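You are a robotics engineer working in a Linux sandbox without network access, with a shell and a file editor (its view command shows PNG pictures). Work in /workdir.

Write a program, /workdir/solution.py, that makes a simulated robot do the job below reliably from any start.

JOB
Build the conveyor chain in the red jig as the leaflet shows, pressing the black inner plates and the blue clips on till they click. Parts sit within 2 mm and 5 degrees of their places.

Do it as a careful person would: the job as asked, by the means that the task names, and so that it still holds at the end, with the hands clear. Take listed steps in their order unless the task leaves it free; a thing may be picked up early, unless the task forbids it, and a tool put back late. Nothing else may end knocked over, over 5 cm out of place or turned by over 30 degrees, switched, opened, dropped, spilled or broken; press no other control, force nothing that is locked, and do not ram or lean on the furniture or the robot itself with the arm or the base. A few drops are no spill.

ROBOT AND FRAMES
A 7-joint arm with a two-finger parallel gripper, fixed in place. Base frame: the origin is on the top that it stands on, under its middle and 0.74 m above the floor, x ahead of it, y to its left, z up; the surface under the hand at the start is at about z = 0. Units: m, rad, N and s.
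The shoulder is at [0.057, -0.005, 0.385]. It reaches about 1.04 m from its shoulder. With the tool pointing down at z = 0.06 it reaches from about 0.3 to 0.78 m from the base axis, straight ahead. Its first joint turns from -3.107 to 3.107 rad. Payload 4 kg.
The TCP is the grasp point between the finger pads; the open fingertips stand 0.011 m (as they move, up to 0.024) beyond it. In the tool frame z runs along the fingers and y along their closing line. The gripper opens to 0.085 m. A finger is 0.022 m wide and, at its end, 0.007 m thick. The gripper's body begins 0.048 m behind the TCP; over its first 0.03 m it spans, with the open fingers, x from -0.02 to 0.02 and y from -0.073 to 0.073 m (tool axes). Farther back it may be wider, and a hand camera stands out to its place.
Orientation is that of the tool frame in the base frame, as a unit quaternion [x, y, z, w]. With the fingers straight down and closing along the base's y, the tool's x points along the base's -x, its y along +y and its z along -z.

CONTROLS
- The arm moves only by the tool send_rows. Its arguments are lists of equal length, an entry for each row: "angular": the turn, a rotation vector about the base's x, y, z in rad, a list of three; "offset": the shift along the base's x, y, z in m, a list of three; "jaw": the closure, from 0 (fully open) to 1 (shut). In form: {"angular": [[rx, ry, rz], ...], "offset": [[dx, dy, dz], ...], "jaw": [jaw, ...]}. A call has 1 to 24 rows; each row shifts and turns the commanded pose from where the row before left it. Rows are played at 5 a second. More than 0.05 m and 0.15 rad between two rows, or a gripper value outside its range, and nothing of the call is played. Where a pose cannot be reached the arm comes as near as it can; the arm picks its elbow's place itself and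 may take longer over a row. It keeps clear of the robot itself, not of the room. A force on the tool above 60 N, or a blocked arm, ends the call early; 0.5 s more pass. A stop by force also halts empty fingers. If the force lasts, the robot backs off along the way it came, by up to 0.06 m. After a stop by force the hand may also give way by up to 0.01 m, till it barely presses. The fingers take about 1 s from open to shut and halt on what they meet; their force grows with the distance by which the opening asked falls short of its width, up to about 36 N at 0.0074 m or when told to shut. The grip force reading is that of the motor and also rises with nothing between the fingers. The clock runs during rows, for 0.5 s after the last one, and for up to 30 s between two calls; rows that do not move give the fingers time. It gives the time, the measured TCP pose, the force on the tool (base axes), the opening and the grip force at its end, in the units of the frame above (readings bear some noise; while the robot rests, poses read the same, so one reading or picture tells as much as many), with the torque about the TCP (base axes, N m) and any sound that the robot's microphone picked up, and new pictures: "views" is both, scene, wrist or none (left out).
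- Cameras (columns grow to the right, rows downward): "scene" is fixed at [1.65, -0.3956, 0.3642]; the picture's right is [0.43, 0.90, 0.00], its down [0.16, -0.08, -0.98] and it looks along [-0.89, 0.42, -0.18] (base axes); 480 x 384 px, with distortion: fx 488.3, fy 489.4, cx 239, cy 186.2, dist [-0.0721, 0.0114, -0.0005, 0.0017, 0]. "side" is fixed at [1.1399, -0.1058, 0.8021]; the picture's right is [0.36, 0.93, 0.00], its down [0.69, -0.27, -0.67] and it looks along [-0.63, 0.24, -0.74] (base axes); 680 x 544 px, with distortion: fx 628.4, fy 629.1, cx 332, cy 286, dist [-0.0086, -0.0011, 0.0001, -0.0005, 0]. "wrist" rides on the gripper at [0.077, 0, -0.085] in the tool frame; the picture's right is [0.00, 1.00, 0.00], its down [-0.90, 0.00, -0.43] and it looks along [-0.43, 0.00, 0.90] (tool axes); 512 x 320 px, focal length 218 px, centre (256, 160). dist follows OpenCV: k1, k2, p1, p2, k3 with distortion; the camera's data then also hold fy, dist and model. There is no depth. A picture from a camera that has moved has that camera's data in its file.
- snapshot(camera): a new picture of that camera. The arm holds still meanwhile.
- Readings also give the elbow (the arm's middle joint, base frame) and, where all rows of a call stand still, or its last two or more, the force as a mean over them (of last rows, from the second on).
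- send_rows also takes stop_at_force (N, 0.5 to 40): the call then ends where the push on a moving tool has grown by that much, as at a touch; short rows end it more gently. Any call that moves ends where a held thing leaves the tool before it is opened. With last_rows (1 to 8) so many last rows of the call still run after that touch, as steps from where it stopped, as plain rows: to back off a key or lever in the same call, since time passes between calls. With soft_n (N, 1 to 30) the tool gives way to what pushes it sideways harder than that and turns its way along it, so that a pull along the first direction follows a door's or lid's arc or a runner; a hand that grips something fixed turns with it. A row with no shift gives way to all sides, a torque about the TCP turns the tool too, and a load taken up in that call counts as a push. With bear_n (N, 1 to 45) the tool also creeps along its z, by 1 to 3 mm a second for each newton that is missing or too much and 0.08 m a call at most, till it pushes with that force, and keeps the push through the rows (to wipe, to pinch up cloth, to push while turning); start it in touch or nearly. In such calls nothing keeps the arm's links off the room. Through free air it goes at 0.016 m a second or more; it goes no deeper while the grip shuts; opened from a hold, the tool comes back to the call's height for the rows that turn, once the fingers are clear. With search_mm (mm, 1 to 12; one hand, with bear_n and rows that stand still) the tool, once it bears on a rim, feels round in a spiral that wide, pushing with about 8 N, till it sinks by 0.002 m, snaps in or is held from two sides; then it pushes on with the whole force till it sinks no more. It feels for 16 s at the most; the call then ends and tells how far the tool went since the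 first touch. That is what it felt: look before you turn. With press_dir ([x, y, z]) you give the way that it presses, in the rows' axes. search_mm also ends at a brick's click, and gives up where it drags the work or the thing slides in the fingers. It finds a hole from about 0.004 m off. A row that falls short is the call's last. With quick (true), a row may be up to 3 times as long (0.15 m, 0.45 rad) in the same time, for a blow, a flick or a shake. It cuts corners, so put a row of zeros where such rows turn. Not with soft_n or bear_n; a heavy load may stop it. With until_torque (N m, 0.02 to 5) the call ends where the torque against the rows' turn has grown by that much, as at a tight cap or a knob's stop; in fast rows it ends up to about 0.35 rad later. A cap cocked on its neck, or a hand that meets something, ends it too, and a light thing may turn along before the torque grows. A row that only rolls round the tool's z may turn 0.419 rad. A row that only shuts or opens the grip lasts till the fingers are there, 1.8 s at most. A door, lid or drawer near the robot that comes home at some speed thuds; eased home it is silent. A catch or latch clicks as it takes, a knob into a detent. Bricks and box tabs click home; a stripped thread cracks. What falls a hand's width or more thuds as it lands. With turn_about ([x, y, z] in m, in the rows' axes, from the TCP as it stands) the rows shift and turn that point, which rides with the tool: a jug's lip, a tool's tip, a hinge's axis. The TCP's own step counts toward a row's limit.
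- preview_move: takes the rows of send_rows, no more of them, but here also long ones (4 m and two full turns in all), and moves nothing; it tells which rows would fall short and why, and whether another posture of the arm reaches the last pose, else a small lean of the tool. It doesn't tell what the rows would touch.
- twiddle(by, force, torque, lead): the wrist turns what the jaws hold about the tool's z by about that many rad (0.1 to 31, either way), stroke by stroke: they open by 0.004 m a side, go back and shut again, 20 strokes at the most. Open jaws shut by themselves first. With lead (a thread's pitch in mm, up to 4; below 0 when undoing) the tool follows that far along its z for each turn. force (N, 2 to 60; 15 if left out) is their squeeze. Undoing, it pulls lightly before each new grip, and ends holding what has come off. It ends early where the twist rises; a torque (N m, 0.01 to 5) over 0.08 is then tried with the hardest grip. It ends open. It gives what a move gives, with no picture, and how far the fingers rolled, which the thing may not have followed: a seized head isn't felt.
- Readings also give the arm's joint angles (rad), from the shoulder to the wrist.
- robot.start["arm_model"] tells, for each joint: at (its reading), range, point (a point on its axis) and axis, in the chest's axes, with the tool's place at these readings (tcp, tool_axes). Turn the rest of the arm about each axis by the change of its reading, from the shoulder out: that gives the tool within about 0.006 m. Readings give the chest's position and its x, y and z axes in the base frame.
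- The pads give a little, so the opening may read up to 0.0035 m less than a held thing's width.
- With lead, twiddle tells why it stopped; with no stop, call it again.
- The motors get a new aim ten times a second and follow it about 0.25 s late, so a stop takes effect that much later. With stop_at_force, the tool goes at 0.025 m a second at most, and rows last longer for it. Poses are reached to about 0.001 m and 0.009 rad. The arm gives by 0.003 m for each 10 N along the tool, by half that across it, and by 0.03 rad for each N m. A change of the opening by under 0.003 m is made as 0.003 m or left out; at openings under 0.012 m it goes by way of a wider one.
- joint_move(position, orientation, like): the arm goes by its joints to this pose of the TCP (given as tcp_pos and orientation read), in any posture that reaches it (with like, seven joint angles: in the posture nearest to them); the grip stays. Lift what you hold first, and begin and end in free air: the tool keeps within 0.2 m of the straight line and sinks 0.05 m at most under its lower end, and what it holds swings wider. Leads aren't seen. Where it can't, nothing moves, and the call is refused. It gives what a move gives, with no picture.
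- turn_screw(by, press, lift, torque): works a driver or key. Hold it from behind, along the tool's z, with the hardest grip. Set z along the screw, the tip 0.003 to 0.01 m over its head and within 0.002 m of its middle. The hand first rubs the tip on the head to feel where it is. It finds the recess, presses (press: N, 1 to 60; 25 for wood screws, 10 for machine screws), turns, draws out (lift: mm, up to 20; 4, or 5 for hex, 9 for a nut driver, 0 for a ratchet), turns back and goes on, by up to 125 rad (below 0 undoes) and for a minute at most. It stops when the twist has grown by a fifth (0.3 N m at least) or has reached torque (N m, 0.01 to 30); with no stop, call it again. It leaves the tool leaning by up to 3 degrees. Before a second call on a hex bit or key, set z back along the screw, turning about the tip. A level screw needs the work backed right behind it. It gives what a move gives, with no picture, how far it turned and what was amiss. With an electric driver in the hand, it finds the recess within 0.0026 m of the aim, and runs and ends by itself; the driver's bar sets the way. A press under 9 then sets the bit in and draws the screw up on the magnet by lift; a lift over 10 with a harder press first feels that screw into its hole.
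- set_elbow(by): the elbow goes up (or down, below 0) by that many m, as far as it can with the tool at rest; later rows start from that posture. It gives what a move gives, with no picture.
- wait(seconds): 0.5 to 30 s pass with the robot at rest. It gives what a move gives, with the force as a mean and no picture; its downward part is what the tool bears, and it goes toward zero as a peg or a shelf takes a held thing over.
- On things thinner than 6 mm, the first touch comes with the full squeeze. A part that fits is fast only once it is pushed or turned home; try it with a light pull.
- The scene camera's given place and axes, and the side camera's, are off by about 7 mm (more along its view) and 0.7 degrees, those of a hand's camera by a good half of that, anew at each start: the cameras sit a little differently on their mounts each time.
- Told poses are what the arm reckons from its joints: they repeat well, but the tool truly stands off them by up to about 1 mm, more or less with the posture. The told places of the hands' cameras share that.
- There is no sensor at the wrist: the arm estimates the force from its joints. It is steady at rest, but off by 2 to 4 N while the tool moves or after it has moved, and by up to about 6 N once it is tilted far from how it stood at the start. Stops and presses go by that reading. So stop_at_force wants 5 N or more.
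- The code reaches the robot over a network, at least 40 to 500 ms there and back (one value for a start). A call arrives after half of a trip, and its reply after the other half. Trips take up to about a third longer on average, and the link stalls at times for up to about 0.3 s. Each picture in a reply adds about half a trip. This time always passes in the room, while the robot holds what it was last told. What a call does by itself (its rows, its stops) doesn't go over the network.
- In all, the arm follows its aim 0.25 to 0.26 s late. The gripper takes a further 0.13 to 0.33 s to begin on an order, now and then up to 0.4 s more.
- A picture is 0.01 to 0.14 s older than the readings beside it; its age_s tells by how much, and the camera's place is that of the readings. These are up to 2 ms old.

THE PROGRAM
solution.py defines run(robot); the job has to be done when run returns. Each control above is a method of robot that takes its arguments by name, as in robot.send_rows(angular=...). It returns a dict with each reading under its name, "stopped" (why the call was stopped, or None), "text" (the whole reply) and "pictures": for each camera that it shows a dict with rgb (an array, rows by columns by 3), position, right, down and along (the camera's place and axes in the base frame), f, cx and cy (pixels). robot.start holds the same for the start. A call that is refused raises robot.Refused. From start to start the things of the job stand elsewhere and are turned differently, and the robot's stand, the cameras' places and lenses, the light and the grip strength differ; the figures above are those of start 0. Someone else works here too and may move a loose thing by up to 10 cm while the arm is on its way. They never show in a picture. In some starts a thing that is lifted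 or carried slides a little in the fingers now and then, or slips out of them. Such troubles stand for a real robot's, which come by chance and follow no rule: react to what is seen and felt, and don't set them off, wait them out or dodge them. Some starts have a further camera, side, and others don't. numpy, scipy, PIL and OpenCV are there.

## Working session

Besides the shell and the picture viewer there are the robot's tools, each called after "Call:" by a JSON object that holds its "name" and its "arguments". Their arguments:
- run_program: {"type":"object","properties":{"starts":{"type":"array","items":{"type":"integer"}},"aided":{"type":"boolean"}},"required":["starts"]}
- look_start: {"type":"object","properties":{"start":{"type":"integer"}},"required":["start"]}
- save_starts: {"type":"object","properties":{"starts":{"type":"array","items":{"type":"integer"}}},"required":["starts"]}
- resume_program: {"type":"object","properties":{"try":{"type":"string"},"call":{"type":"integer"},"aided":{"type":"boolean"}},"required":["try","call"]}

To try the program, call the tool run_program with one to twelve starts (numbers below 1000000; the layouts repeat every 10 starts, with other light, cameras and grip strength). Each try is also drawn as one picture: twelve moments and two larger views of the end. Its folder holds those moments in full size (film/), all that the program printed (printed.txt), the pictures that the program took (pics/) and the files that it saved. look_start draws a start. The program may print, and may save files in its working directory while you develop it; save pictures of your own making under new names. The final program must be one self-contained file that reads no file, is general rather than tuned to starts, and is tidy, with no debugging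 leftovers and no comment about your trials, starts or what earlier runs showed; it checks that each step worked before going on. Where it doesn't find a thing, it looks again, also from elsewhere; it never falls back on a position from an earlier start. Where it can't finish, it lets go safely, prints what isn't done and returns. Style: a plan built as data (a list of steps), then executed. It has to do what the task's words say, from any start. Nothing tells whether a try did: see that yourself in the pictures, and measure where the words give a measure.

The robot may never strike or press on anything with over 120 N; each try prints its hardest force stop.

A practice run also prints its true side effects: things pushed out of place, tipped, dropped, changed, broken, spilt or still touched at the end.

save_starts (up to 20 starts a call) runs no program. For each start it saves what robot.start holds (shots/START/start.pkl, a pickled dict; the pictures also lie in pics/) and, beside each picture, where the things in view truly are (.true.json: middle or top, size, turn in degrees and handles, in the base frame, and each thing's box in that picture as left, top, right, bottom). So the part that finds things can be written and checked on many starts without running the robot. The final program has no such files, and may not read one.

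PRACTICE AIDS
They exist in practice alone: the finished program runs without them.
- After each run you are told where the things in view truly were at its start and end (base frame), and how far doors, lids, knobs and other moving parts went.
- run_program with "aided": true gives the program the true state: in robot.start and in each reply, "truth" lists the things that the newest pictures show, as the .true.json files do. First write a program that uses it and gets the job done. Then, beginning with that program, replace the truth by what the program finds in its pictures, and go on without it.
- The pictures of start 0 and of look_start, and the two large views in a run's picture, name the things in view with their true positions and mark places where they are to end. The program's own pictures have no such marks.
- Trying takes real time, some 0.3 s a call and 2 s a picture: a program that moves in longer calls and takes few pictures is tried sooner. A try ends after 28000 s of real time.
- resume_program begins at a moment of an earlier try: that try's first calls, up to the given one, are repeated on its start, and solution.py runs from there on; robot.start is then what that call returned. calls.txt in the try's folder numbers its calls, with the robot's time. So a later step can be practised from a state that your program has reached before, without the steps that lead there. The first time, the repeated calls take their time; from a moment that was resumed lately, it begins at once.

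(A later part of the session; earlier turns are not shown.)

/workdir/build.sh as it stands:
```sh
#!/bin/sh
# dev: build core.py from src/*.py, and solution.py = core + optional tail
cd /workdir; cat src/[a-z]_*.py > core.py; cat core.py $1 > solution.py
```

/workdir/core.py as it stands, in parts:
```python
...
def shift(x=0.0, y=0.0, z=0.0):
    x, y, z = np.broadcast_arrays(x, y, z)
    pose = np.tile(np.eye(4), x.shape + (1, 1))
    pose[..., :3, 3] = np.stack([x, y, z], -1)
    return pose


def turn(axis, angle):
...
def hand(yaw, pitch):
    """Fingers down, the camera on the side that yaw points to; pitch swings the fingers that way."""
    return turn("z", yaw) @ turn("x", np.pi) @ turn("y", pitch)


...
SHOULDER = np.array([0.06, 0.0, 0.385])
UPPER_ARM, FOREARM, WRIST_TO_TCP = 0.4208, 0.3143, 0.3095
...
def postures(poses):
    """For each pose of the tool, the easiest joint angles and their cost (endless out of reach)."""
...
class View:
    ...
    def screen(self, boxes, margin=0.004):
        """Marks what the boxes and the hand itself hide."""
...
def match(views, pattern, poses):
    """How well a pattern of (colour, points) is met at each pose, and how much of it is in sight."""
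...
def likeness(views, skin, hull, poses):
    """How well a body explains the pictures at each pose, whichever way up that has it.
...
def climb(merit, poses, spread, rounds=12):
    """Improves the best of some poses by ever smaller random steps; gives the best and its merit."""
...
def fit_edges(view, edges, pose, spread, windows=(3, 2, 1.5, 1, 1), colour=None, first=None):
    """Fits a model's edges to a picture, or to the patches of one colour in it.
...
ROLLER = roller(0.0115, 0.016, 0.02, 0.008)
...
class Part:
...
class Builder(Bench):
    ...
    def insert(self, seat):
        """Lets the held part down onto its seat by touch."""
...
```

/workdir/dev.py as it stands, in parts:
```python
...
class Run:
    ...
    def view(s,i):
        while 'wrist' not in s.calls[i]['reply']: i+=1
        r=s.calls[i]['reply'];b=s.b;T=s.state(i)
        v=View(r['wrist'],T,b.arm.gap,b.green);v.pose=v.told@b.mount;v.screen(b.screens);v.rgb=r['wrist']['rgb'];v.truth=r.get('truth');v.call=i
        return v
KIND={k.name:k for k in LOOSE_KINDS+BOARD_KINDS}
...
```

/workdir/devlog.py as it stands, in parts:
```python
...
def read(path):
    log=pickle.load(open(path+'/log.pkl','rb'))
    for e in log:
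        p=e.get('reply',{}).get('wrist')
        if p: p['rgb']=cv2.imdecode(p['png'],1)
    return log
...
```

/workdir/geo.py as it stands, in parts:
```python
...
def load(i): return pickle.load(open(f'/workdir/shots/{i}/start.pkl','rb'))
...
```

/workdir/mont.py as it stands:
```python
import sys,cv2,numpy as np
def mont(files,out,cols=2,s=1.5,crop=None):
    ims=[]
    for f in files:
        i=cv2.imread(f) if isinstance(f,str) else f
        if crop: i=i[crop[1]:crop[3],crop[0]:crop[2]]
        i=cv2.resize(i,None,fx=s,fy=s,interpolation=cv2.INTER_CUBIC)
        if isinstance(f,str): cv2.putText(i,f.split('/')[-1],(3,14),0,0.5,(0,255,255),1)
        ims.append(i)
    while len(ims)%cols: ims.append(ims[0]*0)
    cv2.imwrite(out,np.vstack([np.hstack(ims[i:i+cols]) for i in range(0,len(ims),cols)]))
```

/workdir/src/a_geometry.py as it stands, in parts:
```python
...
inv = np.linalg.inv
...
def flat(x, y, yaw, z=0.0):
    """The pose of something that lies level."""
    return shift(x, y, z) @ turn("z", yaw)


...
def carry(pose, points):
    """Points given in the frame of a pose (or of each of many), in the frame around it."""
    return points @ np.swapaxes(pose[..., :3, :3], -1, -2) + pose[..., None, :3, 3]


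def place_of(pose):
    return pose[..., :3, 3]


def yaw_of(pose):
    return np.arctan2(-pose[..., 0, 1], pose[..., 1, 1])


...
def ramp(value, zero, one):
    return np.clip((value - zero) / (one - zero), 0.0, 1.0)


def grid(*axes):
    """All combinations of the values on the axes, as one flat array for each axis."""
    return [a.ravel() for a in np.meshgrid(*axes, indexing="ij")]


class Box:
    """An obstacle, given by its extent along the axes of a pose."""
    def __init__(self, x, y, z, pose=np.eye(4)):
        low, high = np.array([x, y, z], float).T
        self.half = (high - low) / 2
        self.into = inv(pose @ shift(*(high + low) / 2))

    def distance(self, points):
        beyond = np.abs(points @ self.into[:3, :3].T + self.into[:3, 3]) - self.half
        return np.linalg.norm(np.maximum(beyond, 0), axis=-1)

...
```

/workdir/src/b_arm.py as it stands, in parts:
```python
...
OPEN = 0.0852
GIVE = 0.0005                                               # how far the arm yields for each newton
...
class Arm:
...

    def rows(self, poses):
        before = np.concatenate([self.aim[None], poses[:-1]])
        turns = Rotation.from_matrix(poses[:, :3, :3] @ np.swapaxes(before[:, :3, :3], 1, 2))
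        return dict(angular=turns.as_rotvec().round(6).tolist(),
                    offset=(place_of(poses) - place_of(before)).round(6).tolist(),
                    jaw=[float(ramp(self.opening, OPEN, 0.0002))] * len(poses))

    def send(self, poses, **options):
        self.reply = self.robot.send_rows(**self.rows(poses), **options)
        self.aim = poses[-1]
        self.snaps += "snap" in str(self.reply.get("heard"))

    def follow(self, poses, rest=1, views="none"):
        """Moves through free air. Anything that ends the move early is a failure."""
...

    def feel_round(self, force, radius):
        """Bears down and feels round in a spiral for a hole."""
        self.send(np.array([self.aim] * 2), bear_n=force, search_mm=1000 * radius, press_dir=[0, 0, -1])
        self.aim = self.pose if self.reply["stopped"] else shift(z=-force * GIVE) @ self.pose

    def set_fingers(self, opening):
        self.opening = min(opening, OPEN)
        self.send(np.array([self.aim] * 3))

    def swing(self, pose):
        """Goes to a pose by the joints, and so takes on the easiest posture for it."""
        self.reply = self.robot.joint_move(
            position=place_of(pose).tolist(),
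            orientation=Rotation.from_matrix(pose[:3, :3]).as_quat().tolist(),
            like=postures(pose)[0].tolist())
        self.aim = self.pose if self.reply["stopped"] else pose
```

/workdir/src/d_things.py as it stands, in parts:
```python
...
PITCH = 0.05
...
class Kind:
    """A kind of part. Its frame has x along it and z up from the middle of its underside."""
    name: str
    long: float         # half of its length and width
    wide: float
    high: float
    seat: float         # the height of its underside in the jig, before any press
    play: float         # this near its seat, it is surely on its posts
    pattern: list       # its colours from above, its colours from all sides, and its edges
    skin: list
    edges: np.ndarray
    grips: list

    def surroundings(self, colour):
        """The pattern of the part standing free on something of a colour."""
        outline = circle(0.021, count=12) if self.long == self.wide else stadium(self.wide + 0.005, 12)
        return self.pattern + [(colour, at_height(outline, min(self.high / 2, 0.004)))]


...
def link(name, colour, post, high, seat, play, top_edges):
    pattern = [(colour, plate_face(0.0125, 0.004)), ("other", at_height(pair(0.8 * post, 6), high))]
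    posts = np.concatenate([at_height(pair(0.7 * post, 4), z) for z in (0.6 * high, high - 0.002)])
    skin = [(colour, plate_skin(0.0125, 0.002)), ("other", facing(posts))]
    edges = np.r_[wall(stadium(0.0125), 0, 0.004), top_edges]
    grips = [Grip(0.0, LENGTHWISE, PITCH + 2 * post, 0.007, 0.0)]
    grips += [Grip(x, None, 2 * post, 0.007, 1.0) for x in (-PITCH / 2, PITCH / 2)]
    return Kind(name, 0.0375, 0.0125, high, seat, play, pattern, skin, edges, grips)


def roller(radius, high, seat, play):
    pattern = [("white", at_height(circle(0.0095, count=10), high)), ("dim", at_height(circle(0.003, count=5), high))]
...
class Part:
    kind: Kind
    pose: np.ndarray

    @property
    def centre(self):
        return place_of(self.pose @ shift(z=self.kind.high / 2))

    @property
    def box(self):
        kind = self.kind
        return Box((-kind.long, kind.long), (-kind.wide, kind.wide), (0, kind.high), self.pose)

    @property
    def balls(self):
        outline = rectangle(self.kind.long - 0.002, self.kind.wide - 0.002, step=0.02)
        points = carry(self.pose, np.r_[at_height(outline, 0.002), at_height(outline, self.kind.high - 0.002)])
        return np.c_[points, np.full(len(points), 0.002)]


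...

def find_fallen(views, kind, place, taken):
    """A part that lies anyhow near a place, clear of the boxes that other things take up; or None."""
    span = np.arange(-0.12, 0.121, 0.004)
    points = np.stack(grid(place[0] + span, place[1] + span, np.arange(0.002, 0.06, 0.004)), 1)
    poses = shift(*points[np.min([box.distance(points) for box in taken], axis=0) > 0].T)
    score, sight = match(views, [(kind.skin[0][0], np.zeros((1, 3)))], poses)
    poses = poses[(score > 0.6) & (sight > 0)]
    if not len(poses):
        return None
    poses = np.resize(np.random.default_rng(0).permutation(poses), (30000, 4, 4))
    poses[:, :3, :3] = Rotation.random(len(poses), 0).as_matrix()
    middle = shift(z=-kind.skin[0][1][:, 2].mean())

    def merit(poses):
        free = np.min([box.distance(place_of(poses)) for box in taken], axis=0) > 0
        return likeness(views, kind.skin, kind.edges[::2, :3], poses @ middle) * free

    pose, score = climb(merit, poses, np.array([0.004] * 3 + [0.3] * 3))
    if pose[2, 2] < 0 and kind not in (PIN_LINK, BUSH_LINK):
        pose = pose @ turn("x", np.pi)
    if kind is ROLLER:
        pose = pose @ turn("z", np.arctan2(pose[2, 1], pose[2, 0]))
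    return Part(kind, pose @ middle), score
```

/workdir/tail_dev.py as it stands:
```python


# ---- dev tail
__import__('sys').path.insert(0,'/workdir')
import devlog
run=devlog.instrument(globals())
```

```bash
cd /workdir && OMP_NUM_THREADS=1 python3 - <<'E'
from dev import *
R=Run('runs/010_start0')
v=R.view(184)
for t in v.truth: print(t)
print(R.calls[182]['reply']['text'][:900])
E
```

```text
{'name': 'pin link', 'centre': [0.45, 0.185, 0.032], 'size': [0.075, 0.025, 0.04], 'yaw': 0.0, 'tilt': 0, 'foot_top_z': [0.012, 0.052]}
{'name': 'outer plate', 'centre': [0.166, 0.126, 0.02], 'size': [0.075, 0.025, 0.004], 'yaw': -1.0, 'tilt': 0, 'foot_top_z': [0.018, 0.022]}
{'name': 'pin link', 'centre': [0.55, 0.185, 0.032], 'size': [0.075, 0.025, 0.04], 'yaw': 0.0, 'tilt': 0, 'foot_top_z': [0.012, 0.052]}
{'name': 'outer plate', 'centre': [0.169, 0.236, 0.02], 'size': [0.075, 0.025, 0.004], 'yaw': -1.0, 'tilt': 0, 'foot_top_z': [0.018, 0.022]}
{'name': 'bush link', 'centre': [0.5, 0.185, 0.028], 'size': [0.075, 0.025, 0.024], 'yaw': -180.0, 'tilt': 0, 'foot_top_z': [0.016, 0.04]}
{'name': 'bush link', 'centre': [0.4, 0.185, 0.028], 'size': [0.075, 0.025, 0.024], 'yaw': -180.0, 'tilt': 0, 'foot_top_z': [0.016, 0.041]}
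{'name': 'bush link', 'centre': [0.6, 0.185, 0.028], 'size': [0.075, 0.025, 0.024], 'yaw': 180.0, 'tilt': 0, 'foot_top_z': [0.016, 0.041]}
{'name': 'nylon roller', 'centre': [0.375, 0.185, 0.028], 'size': [0.023, 0.023, 0.016], 'yaw': 78.0, 'tilt': 0, 'foot_top_z': [0.02, 0.036]}
{'name': 'nylon roller', 'centre': [0.475, 0.185, 0.028], 'size': [0.023, 0.023, 0.016], 'yaw': -71.0, 'tilt': 0, 'foot_top_z': [0.02, 0.036]}
{'name': 'nylon roller', 'centre': [0.618, 0.251, 0.011], 'size': [0.023, 0.023, 0.016], 'yaw': -135.0, 'tilt': 90, 'foot_top_z': [-0.005, 0.027]}
{'name': 'nylon roller', 'centre': [0.575, 0.186, 0.028], 'size': [0.023, 0.023, 0.016], 'yaw': -118.0, 'tilt': 0, 'foot_top_z': [0.02, 0.036]}
{'name': 'nylon roller', 'centre': [0.425, 0.185, 0.028], 'size': [0.023, 0.023, 0.016], 'yaw': 51.0, 'tilt': 0, 'foot_top_z': [0.02, 0.036]}
{'name': 'nylon roller', 'centre': [0.526, 0.186, 0.028], 'size': [0.023, 0.023, 0.016], 'yaw': -176.0, 'tilt': 0, 'foot_top_z': [0.02, 0.036]}
{'name': 'push-on clip', 'centre': [0.168, 0.181, 0.019], 'size': [0.069, 0.019, 0.002], 'yaw': -1.0, 'tilt': 0, 'foot_top_z': [0.018, 0.02]}
{'name': 'push-on clip', 'centre': [0.17, 0.291, 0.019], 'size': [0.069, 0.019, 0.002], 'yaw': -1.0, 'tilt': 0, 'foot_top_z': [0.018, 0.02]}
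{'name': 'inner plate', 'centre': [0.272, 0.124, 0.02], 'size': [0.075, 0.025, 0.004], 'yaw': -1.0, 'tilt': 0, 'foot_top_z': [0.018, 0.022]}
t: 384.9
tcp_pos: [0.6262, 0.232, 0.0955]
orientation: [0.926, 0.379, -0.002, -0.002]
ft_force: [2.5, 0.1, 0.5]
torque: [0.1, 0.43, -0.02]
finger_gap: 0.0
gripper_force: 24.4
joint angles: [0.339, 1.049, -0.098, 1.18, 0.101, 0.922, 0.328]
elbow: [0.405, 0.116, 0.595]
joints allow a turn about the tool's z of: [4.014, -3.142]
chest position: [-0.0001, -0.0001, 0.3848]
chest axes: [[1.0, 0.0, 0.0], [0.0, 1.0, 0.0], [0.0, 0.0, 1.0]]
stopped in row 6: the held thing left the tool; the commanded pose is now the measured one
```

```bash
cd /workdir
./build.sh tail_dev.py; cat > tmp/hand.py <<'E'
import sys;sys.path.insert(0,'/workdir')
from dev import *
import pickle,collections
D=[]
for d in sorted(sum([glob.glob(a) for a in sys.argv[1:]],[])):
    R=Run(d)
    for n in R.notes:
        if n['tag']=='inhand':
            i=max(p for p in R.pics if p<=n['call']+1);v=R.view(i);v.screen([],margin=.002);v.truth=None
            v.colours={k:np.float16(c) for k,c in v.colours.items()}
            D.append((d[5:],i,n['kind'],v,n['prior']))
pickle.dump(D,open('tmp/hand.pkl','wb'));print(len(D))
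E
OMP_NUM_THREADS=1 python3 tmp/hand.py 'runs/010_start*' && cat > tmp/hand2.py <<'E'
import sys;sys.path.insert(0,'/workdir')
from dev import *
import pickle,collections
D=pickle.load(open('tmp/hand.pkl','rb'));S=collections.defaultdict(list)
for d,i,k,v,prior in D:
    v.colours={k:np.float32(c) for k,c in v.colours.items()}
    K=KIND[k];r=K is not ROLLER
    p,s=fit_edges(v,K.edges,prior,(.0015,.0015,.0006,.015,.015,.02*r))
    w,s2=fit_edges(v,K.edges,prior,(.004,.004,.004,.1,.1,.05*r),first=p,windows=(2,1.5,1,1,1))
    T=v.tool[:3,:3].T
    c=lambda P:(P@shift(z=K.high/2))[:3,3]
    dw=T@(c(w)-c(prior))*1000;dp=T@(c(p)-c(prior))*1000;rot=T@Rotation.from_matrix(w[:3,:3]@prior[:3,:3].T).as_rotvec()*1000
    S[k].append([*dp,*dw,*rot,100*s,100*s2,100*match([v],K.pattern[:1],p)[0]])
for k in S:
    print(k,len(S[k]));print(np.percentile(S[k],[0,16,50,84,100],axis=0).round(1))
E
OMP_NUM_THREADS=1 python3 tmp/hand2.py
```

```text
128
pin link 19
[[ -2.1  -0.8  -0.2  -6.   -1.3   1.1 -30.3  -4.1 -20.   39.9  51.2  82.7]
 [ -1.2  -0.3   0.1  -2.9  -0.6   1.2 -15.9   0.1  -6.4  51.   66.2  83.9]
 [ -0.6   0.1   0.3  -2.1   0.2   2.2  -2.6  10.8   1.9  70.2  72.2  88.6]
 [ -0.2   0.3   0.4  -1.3   0.9   2.7   3.4  34.5  10.4  74.7  76.4  97. ]
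 [  1.1   0.8   0.5  -0.4   1.8   5.5  13.6  57.9  19.5  78.8  80.   97.7]]
bush link 24
[[ -1.1  -0.4  -0.4  -1.6  -0.4  -1.  -15.3 -41.8  -8.6  55.9  61.3  89.5]
 [ -0.9  -0.3  -0.2  -1.4  -0.3  -0.2  -6.1   6.4  -4.   65.8  66.8  90.2]
 [ -0.3   0.2  -0.   -0.5   0.2   0.2  -1.4  23.   -1.5  75.9  78.3  96.8]
 [  0.2   0.3   0.2   0.2   0.3   0.9   2.8  36.    2.9  82.7  82.   97.7]
 [  0.7   0.7   0.5   0.9   0.7   1.9  12.4  44.    4.7  86.1  85.6  97.7]]
roller 47
[[ -1.1  -0.7  -0.1  -3.   -0.6  -0.8 -24.  -66.4  -2.   46.2  55.5  26.9]
 [ -0.6  -0.4   0.1  -1.7  -0.4   1.  -14.5 -48.4  -0.1  61.7  70.1  41.8]
 [  0.    0.1   0.3  -1.2   0.2   1.6   1.9 -37.7   0.   72.9  81.   80. ]
 [  0.4   0.6   0.4  -0.5   0.7   2.2  11.  -25.4   1.2  84.2  87.8  93.3]
 [  0.9   1.1   0.5   1.3   1.    3.2  30.2  -5.8   7.4  88.6  89.8  97.1]]
inner plate 20
[[ -1.2  -0.9  -0.5  -1.9  -1.   -1.1 -50.   -9.1 -12.2  48.2  49.1  64.3]
 [ -0.7  -0.4  -0.   -1.   -0.4  -0.2  -7.6  -3.2  -7.2  55.4  56.2  97. ]
 [ -0.3   0.    0.1  -0.4   0.1   0.2  -0.2   1.3  -0.5  60.   61.   98. ]
 [ -0.1   0.5   0.3   0.1   0.6   0.5   9.    9.3   7.6  69.5  72.6  98. ]
 [  1.8   1.    0.8   2.1   1.    1.7  21.4  20.8  11.1  82.   77.4  98. ]]
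outer plate 10
[[ -1.2  -0.5  -0.1  -1.4  -0.2  -1.9 -70.7 -46.  -35.3  42.1  52.8  97.8]
 [ -0.9  -0.    0.   -0.8  -0.   -1.1 -36.4 -19.8 -21.2  52.6  54.9  97.9]
 [ -0.6   0.2   0.3  -0.3   0.3   0.3  -2.4   7.5  -1.4  56.4  59.   98. ]
 [  0.1   0.5   0.4   0.2   0.5   1.4  37.1  23.1  14.5  65.7  68.8  98. ]
 [  0.3   0.8   0.6   0.2   0.8   1.6  59.1  36.8  34.   83.1  81.4  98. ]]
clip 8
[[ -0.9  -0.   -0.3  -0.8  -0.   -1.3 -25.9 -20.3 -14.   63.2  63.2  96.1]
 [ -0.6   0.1  -0.   -0.7   0.1  -0.7  -5.1 -10.6  -5.2  73.9  74.   97.9]
 [ -0.1   0.3  -0.    0.1   0.3  -0.1   0.8   0.9  -3.3  77.7  77.2  98. ]
 [  0.1   0.7   0.2   0.3   0.9   0.4   8.3   8.    5.4  85.6  87.1  98. ]
 [  0.6   0.9   0.2   0.7   0.9   0.6   8.9  13.5   7.3  86.4  89.8  98. ]]
```

```bash
cd /workdir && cat >> dev.py <<'E'
def fk(q):
    q=np.asarray(q,float).T
    return shift(*SHOULDER)@turn('z',q[0])@turn('y',q[1])@shift(z=UPPER_ARM)@turn('z',-q[2])@turn('y',q[3])@shift(z=FOREARM)@turn('z',-q[4])@turn('y',q[5])@turn('z',-q[6])@shift(z=WRIST_TO_TCP)@turn('z',np.pi)
E
OMP_NUM_THREADS=1 python3 - <<'E'
from dev import *
import pickle
for d in ('runs/010_start8','runs/010_start3','runs/010_start0'):
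    L=[e['reply'] for e in pickle.load(open(d+'/log.pkl','rb')) if 'reply' in e and 'tcp_pos' in e['reply']]
    last=None
    for r in L:
        q=np.array(r['joint angles']);T=fk(q)
        if q[0]>1.3 and (last is None or abs(q-last).max()>.15):
            last=q
            qi=postures(T)[0];P=fk(q+np.linspace(0,1,11)[:,None]*(qi-q));dev=P[:,:3,3]-T[:3,3]
            print(d[5:],r['t'],np.round(r['tcp_pos'],2),(T[:3,3]-r['tcp_pos']).round(3),q.round(1),(qi-q).round(1),'dev mm',(dev[np.linalg.norm(dev,axis=1).argmax()]*1000).round(0))
E
```

```text
010_start8 38.8 [0.34 0.28 0.09] [-0.005 -0.006  0.009] [ 1.6  1.   0.9  1.9 -0.7  0.8 -1.5] [-0.2 -0.2 -0.4  0.   0.5 -0.1 -0.5] dev mm [ -4. -11.  -3.]
010_start8 87.3 [0.36 0.3  0.1 ] [-0.004 -0.004  0.009] [ 1.4  1.   0.9  1.8 -0.8  0.9 -1.8] [-0.2 -0.1 -0.3  0.   0.4 -0.1 -0.3] dev mm [-3. -7. -3.]
010_start8 361.5 [0.12 0.34 0.1 ] [-0.001 -0.005  0.004] [ 1.6  0.8  0.5  2.2 -1.1  0.6 -0.3] [-0.4 -0.1 -0.5 -0.   0.5 -0.2 -0.5] dev mm [ -2. -14.  -5.]
010_start8 366.7 [0.11 0.34 0.04] [-0.001 -0.003  0.004] [ 1.5  0.9  0.4  2.2 -1.3  0.5 -0. ] [-0.3 -0.  -0.4  0.   0.4 -0.3 -0.3] dev mm [ -2. -10.  -3.]
010_start8 370.4 [0.11 0.34 0.09] [-0.001 -0.004  0.005] [ 1.6  0.8  0.5  2.2 -1.1  0.6 -0.2] [-0.3 -0.1 -0.5 -0.   0.5 -0.2 -0.5] dev mm [ -1. -13.  -4.]
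010_start8 398.2 [0.1  0.3  0.09] [ 0.001 -0.004  0.003] [ 1.7  0.8  0.4  2.2 -0.5  0.5  0.6] [-0.3 -0.  -0.4  0.   0.5 -0.1 -0.5] dev mm [-0. -9. -2.]
010_start8 403.5 [0.1  0.29 0.03] [ 0.001 -0.002  0.003] [ 1.6  0.9  0.3  2.2 -0.6  0.3  0.7] [-0.2 -0.  -0.3  0.   0.7 -0.1 -0.6] dev mm [ 0. -7. -0.]
010_start8 424.9 [0.35 0.24 0.1 ] [-0.006 -0.005  0.009] [ 1.3  1.   1.   2.1 -1.2  0.8 -1.1] [-0.4 -0.3 -0.7  0.   0.6 -0.5 -0.6] dev mm [-20. -26. -13.]
010_start8 441.7 [0.14 0.26 0.09] [-0.001 -0.006  0.005] [ 1.6  0.8  0.6  2.2 -0.7  0.7  0.6] [-0.4 -0.1 -0.6  0.   0.6 -0.2 -0.6] dev mm [ -3. -16.  -2.]
010_start8 443.9 [0.1  0.26 0.09] [ 0.001 -0.005  0.005] [ 1.9  0.8  0.5  2.1 -0.4  0.7  0.6] [-0.4 -0.1 -0.5  0.   0.5 -0.1 -0.6] dev mm [ -0. -13.  -1.]
010_start8 449.0 [0.1  0.23 0.03] [ 0.001 -0.003  0.004] [ 1.7  1.   0.4  2.2 -0.6  0.5  0.7] [-0.3 -0.1 -0.4  0.   0.7 -0.1 -0.7] dev mm [  0. -13.   1.]
010_start8 453.0 [0.1  0.25 0.09] [ 0.001 -0.004  0.005] [ 1.8  0.9  0.5  2.1 -0.5  0.7  0.6] [-0.4 -0.1 -0.5  0.   0.6 -0.1 -0.6] dev mm [ -1. -14.  -1.]
010_start8 487.6 [0.02 0.34 0.1 ] [ 0.001 -0.005  0.005] [ 1.8  0.8  0.6  2.2 -1.3  0.7 -0.2] [-0.4 -0.1 -0.6  0.   0.4 -0.4 -0.4] dev mm [  0. -16.  -7.]
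010_start8 492.9 [0.   0.34 0.04] [ 0.    -0.004  0.005] [ 1.8  0.9  0.5  2.2 -1.5  0.7 -0.1] [-0.5 -0.1 -0.7  0.   0.6 -0.6 -0.5] dev mm [  1. -37. -12.]
010_start8 496.6 [0.   0.34 0.09] [ 0.    -0.005  0.005] [ 1.9  0.8  0.6  2.2 -1.3  0.7 -0.2] [-0.4 -0.1 -0.6  0.   0.3 -0.4 -0.3] dev mm [  1. -14.  -6.]
010_start8 519.5 [-0.    0.26  0.09] [ 0.001 -0.003  0.003] [ 2.   0.8  0.3  2.1 -0.4  0.7  0.2] [-0.4 -0.  -0.6  0.   0.6 -0.1 -0.6] dev mm [  4. -15.  -2.]
010_start8 524.7 [-0.    0.24  0.04] [ 0.002 -0.002  0.002] [ 1.9  0.9  0.2  2.1 -0.5  0.5  0.3] [-0.3  0.  -0.5  0.   0.8 -0.  -0.8] dev mm [  4. -15.   1.]
010_start8 532.1 [-0.    0.25  0.09] [ 0.002 -0.002  0.003] [ 1.9  0.8  0.3  2.1 -0.4  0.7  0.2] [-0.4 -0.  -0.6  0.   0.6 -0.  -0.6] dev mm [  4. -15.  -1.]
010_start8 536.5 [-0.    0.26  0.12] [ 0.002 -0.002  0.002] [ 1.9  0.7  0.2  2.2 -0.3  0.6  0.1] [-0.4  0.  -0.5  0.   0.5 -0.  -0.5] dev mm [ 2. -9. -2.]
010_start8 543.7 [-0.    0.26  0.2 ] [0.001 0.    0.   ] [ 1.7  0.5 -0.   2.  -0.1  1.  -0.1] [-0.3  0.  -0.4 -0.   0.2  0.  -0.2] dev mm [ 0. -2. -1.]
010_start3 42.2 [0.37 0.29 0.09] [-0.004 -0.005  0.009] [ 1.5  1.   0.9  1.8 -0.6  0.8 -1.6] [-0.2 -0.1 -0.4  0.   0.5 -0.1 -0.4] dev mm [-3. -8. -3.]
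010_start3 61.7 [0.31 0.3  0.09] [-0.003 -0.005  0.006] [ 1.3  0.8  0.7  2.1 -0.9  0.6 -1.6] [-0.2 -0.1 -0.4  0.   0.4 -0.2 -0.4] dev mm [-3. -8. -3.]
010_start3 493.6 [0.13 0.25 0.09] [ 0.001 -0.001  0.   ] [1.3 0.8 0.  2.1 0.  0.7 0. ] [-0. -0. -0.  0.  0.  0. -0.] dev mm [-0. -0. -0.]
010_start3 499.9 [0.13 0.25 0.2 ] [ 0.001 -0.     0.   ] [1.3 0.5 0.  2.  0.  1.  0. ] [-0. -0. -0.  0.  0.  0. -0.] dev mm [-0. -0. -0.]
```

```bash
cd /workdir && OMP_NUM_THREADS=1 python3 - <<'E'
from dev import *
import pickle
for d in sorted(glob.glob('runs/010_start*')):
    L=[e['reply'] for e in pickle.load(open(d+'/log.pkl','rb')) if 'reply' in e and 'tcp_pos' in e['reply']][3:]
    q=np.array([r['joint angles'] for r in L]);qi=postures(fk(q))[0]
    print(d[5:],'min',q.min(0).round(1),'max',q.max(0).round(1),'maxdiff',np.abs(q-qi).max(0).round(1),(np.abs(q-qi).max(1)>1.5).sum())
print([ (j['range']) for j in pickle.load(open('shots/0/start.pkl','rb'))['arm_model']['joints']] if glob.glob('shots/0/start.pkl') else glob.glob('shots/*'))
E
```

```text
010_start0 min [-0.4  0.  -0.6  0.4 -0.9  0.1 -1.9] max [1.1 1.5 0.7 2.3 0.6 1.3 1.2] maxdiff [0.5 0.1 0.6 0.  0.7 0.1 0.7] 0
010_start1 min [-1.1  0.  -0.5  0.4 -1.  -0.3 -0.8] max [0.5 1.5 0.9 2.3 0.4 1.5 2. ] maxdiff [0.4 0.2 0.7 0.  1.8 0.3 1.9] 2
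010_start2 min [-0.1  0.  -0.4  0.7 -1.2  0.1 -1.5] max [1.4 1.3 1.  2.2 0.  1.1 1.6] maxdiff [0.4 0.2 0.7 0.  0.7 0.4 0.6] 0
010_start3 min [-0.1  0.  -0.5  0.4 -1.8  0.1 -1.6] max [1.5 1.5 0.9 2.3 0.3 1.3 1.5] maxdiff [0.4 0.1 0.6 0.  1.  0.5 1. ] 0
010_start4 min [-1.5  0.  -1.8  0.6 -0.7  0.1 -2.6] max [0.1 1.5 0.1 2.3 1.4 1.7 1.5] maxdiff [1.3 0.6 1.6 0.  1.7 0.6 1.7] 8
010_start5 min [-1.1 -0.  -0.6  0.5 -0.9  0.1 -1.8] max [0.7 1.5 0.7 2.2 0.4 1.3 1.3] maxdiff [1.1 0.2 1.2 0.  0.7 0.1 0.6] 0
010_start6 min [-0.3  0.  -0.7  0.4 -0.9  0.1 -1.7] max [1.2 1.5 0.8 2.3 1.9 1.4 1.7] maxdiff [0.5 0.1 0.7 0.  1.3 0.6 1.2] 0
010_start7 min [-0.2  0.  -1.1  0.4 -2.3 -1.5 -1.8] max [1.3 1.5 0.9 2.4 1.3 1.7 2.3] maxdiff [0.6 0.3 1.1 0.  2.2 2.7 2.6] 37
010_start8 min [-0.6 -0.  -1.   0.4 -1.7 -0.2 -1.8] max [2.  1.5 1.  2.4 1.1 1.3 2. ] maxdiff [1.3 0.3 1.4 0.  1.5 0.8 1.5] 1
010_start9 min [-0.2  0.  -0.5  0.8 -1.   0.2 -1.6] max [1.3 1.3 0.8 2.2 0.3 1.2 1.3] maxdiff [0.3 0.1 0.5 0.  0.6 0.2 0.5] 0Traceback (most recent call last):
  File "<stdin>", line 7, in <module>
KeyError: 'joints'
```

```bash
cd /workdir && cp -r src tmp/src_ctx3 && python3 - <<'E'
import re
def sub(path,a,b,n=1):
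    s=open(path).read();assert s.count(a)>=1,(path,a);open(path,'w').write(s.replace(a,b,n))
# geometry
sub('src/a_geometry.py','''        self.into = inv(pose @ shift(*(high + low) / 2))
''','''        middle = pose @ shift(*(high + low) / 2)
        self.into = inv(middle)
        self.top = middle[2, 3] + np.abs(middle[2, :3]) @ self.half
''')
# arm
sub('src/b_arm.py','''        self.aim = poses[-1]
        self.snaps''','''        self.aim = self.pose if self.reply["stopped"] else poses[-1]
        self.snaps''')
s=open('src/b_arm.py').read()
s=s[:s.index('    def feel_round')]+'''    def feel_round(self, force, radius):
        """Bears down and feels round in a spiral for a hole."""
        self.send(np.array([self.aim] * 2), bear_n=force, search_mm=1000 * radius, press_dir=[0, 0, -1])
        if not self.reply["stopped"]:
            self.aim = shift(z=-force * GIVE) @ self.pose

    def set_fingers(self, opening):
        self.opening = min(opening, OPEN)
        self.send(np.array([self.aim] * 3))

    def swing(self, pose, joints=None):
        """Goes to a pose by the joints: to the given ones, or else to the easiest."""
        self.reply = self.robot.joint_move(
            position=place_of(pose).tolist(),
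            orientation=Rotation.from_matrix(pose[:3, :3]).as_quat().tolist(),
            like=(postures(pose)[0] if joints is None else joints).tolist())
        self.aim = self.pose if self.reply["stopped"] else pose

    def ease(self, tolerance):
        """Brings a drifted elbow back to its easiest place, in steps so small that the tool stays put."""
        now, easiest = self.joints, postures(self.aim)[0]
        if abs(easiest[2] - now[2]) > tolerance and easiest[5] * now[5] > 0.02:
            with suppress(self.robot.Refused):
                for joints in np.linspace(now, easiest, int(np.abs(easiest - now).max() / 0.3) + 2)[1:]:
                    self.swing(self.aim, joints)

    def travel(self, path):
        """Follows a long path. Near the post, the elbow is kept from drifting toward it."""
        near_post = postures(path)[0][:, 0].max() > 1.2
        for piece in np.array_split(path, len(path) // 6 + 1 if near_post else 1):
            self.ease(0.2 if near_post else 0.6)
            self.follow(piece, rest=2)

'''+'\n'
s=s.replace('''    def rows(self, poses):''','''    @property
    def joints(self):
        return np.array(self.reply["joint angles"])

    def rows(self, poses):''')
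open('src/b_arm.py','w').write(s)
# things
p='src/d_things.py'
sub(p,'''    edges: np.ndarray
    grips: list
''','''    edges: np.ndarray
    grips: list
    post: float = 0.0   # the radius of a link's two posts
''')
sub(p,'''pattern, skin, edges, grips)


def roller''','''pattern, skin, edges, grips, post)


def roller''')
sub(p,'''    pose: np.ndarray

    @property
    def centre''','''    pose: np.ndarray

    @property
    def level(self):
        return self.pose[2, 2] > 0.99

    @property
    def centre''')
sub(p,'''    @property
    def balls(self):''','''    @property
    def boxes(self):
        """Its shape more closely: a link is a plate and two posts."""
        kind, around = self.kind, (-self.kind.post, self.kind.post)
        if not kind.post:
            return [self.box]
        posts = [Box(around, around, (0, kind.high), self.pose @ shift(x)) for x in (-PITCH / 2, PITCH / 2)]
        return [Box((-kind.long, kind.long), (-kind.wide, kind.wide), (0, 0.004), self.pose)] + posts

    @property
    def balls(self):''')
s=open(p).read()
s=s[:s.index('def find_fallen')]+'''def confirm(view, part, spread, share):
    """A part as a picture has it, near where it is expected; or None if too little of it is there."""
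    kind = part.kind
    pose, met = fit_edges(view, kind.edges, part.pose, np.multiply(spread, (1, 1, 1, 1, 1, kind is not ROLLER)))
    return Part(kind, pose) if met > share and match([view], kind.pattern[:1], pose)[0] > 0.2 else None


def find_fallen(views, kind, place, reach, solids):
    """The likeliest pose of a part that lies anyhow near a place and clear of some boxes, with its score."""
    def free(points):
        return np.min([box.distance(points) for box in solids], axis=0) > 0.0005

    span = np.arange(-reach, reach, 0.004)
    poses = shift(*grid(place[0] + span, place[1] + span, np.arange(0.002, 0.06, 0.004)))
    score, sight = match(views, [(kind.skin[0][0], np.zeros((1, 3)))], poses)
    poses = poses[(score > 0.55) & (sight > 1.5)]
    poses = poses[free(place_of(poses))]
    if not len(poses):
        return None, 0.0
    random = np.random.default_rng(0)
    poses = np.resize(random.permutation(poses), (24000, 4, 4))
    poses[::2, :3, :3] = Rotation.random(len(poses) // 2, 0).as_matrix()
    poses = poses @ turn("z", random.uniform(0, 2 * np.pi, len(poses)))
    middle = shift(z=-kind.skin[0][1][:, 2].mean())
    body = np.concatenate([rows[::3, :3] for _, rows in kind.skin])

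    def merit(poses):
        return likeness(views, kind.skin, kind.edges[::2, :3], poses @ middle)

    def sound(poses):
        points = carry(poses @ middle, body)
        return merit(poses) * free(points + (0, 0, 0.001)).mean(1) ** 2 * ramp(points[..., 2].min(1), -0.008, 0.0)

    pose, score = climb(sound, poses[np.argsort(-merit(poses))[:1500]], np.array([0.004] * 3 + [0.3] * 3))
    if pose[2, 2] < 0 and not kind.post:
        pose = pose @ turn("x", np.pi)
    if kind is ROLLER:
        pose = pose @ turn("z", np.arctan2(pose[2, 1], pose[2, 0]))
    if pose[2, 2] > 0.98:
        pose = flat(*place_of(pose)[:2], yaw_of(pose), pose[2, 3])
    return Part(kind, pose @ middle), score

'''+'\n'
open(p,'w').write(s)
E
grep -n "def strain" -B3 -A8 src/b_arm.py >/dev/null; python3 -c "
import pickle;s=pickle.load(open('/workdir/shots/0/start.pkl','rb'));print(s['arm_model'].keys());print([(k,v) for k,v in s['arm_model'].items()][0][1])" | cut -c1-900
```

```text
dict_keys(['at', 'range', 'point', 'axis', 'slides', 'tcp', 'tool_axes'])
[-0.5503, 0.71925, -0.99205, 1.52315, 0.62291, 1.23814, 2.60682]
```

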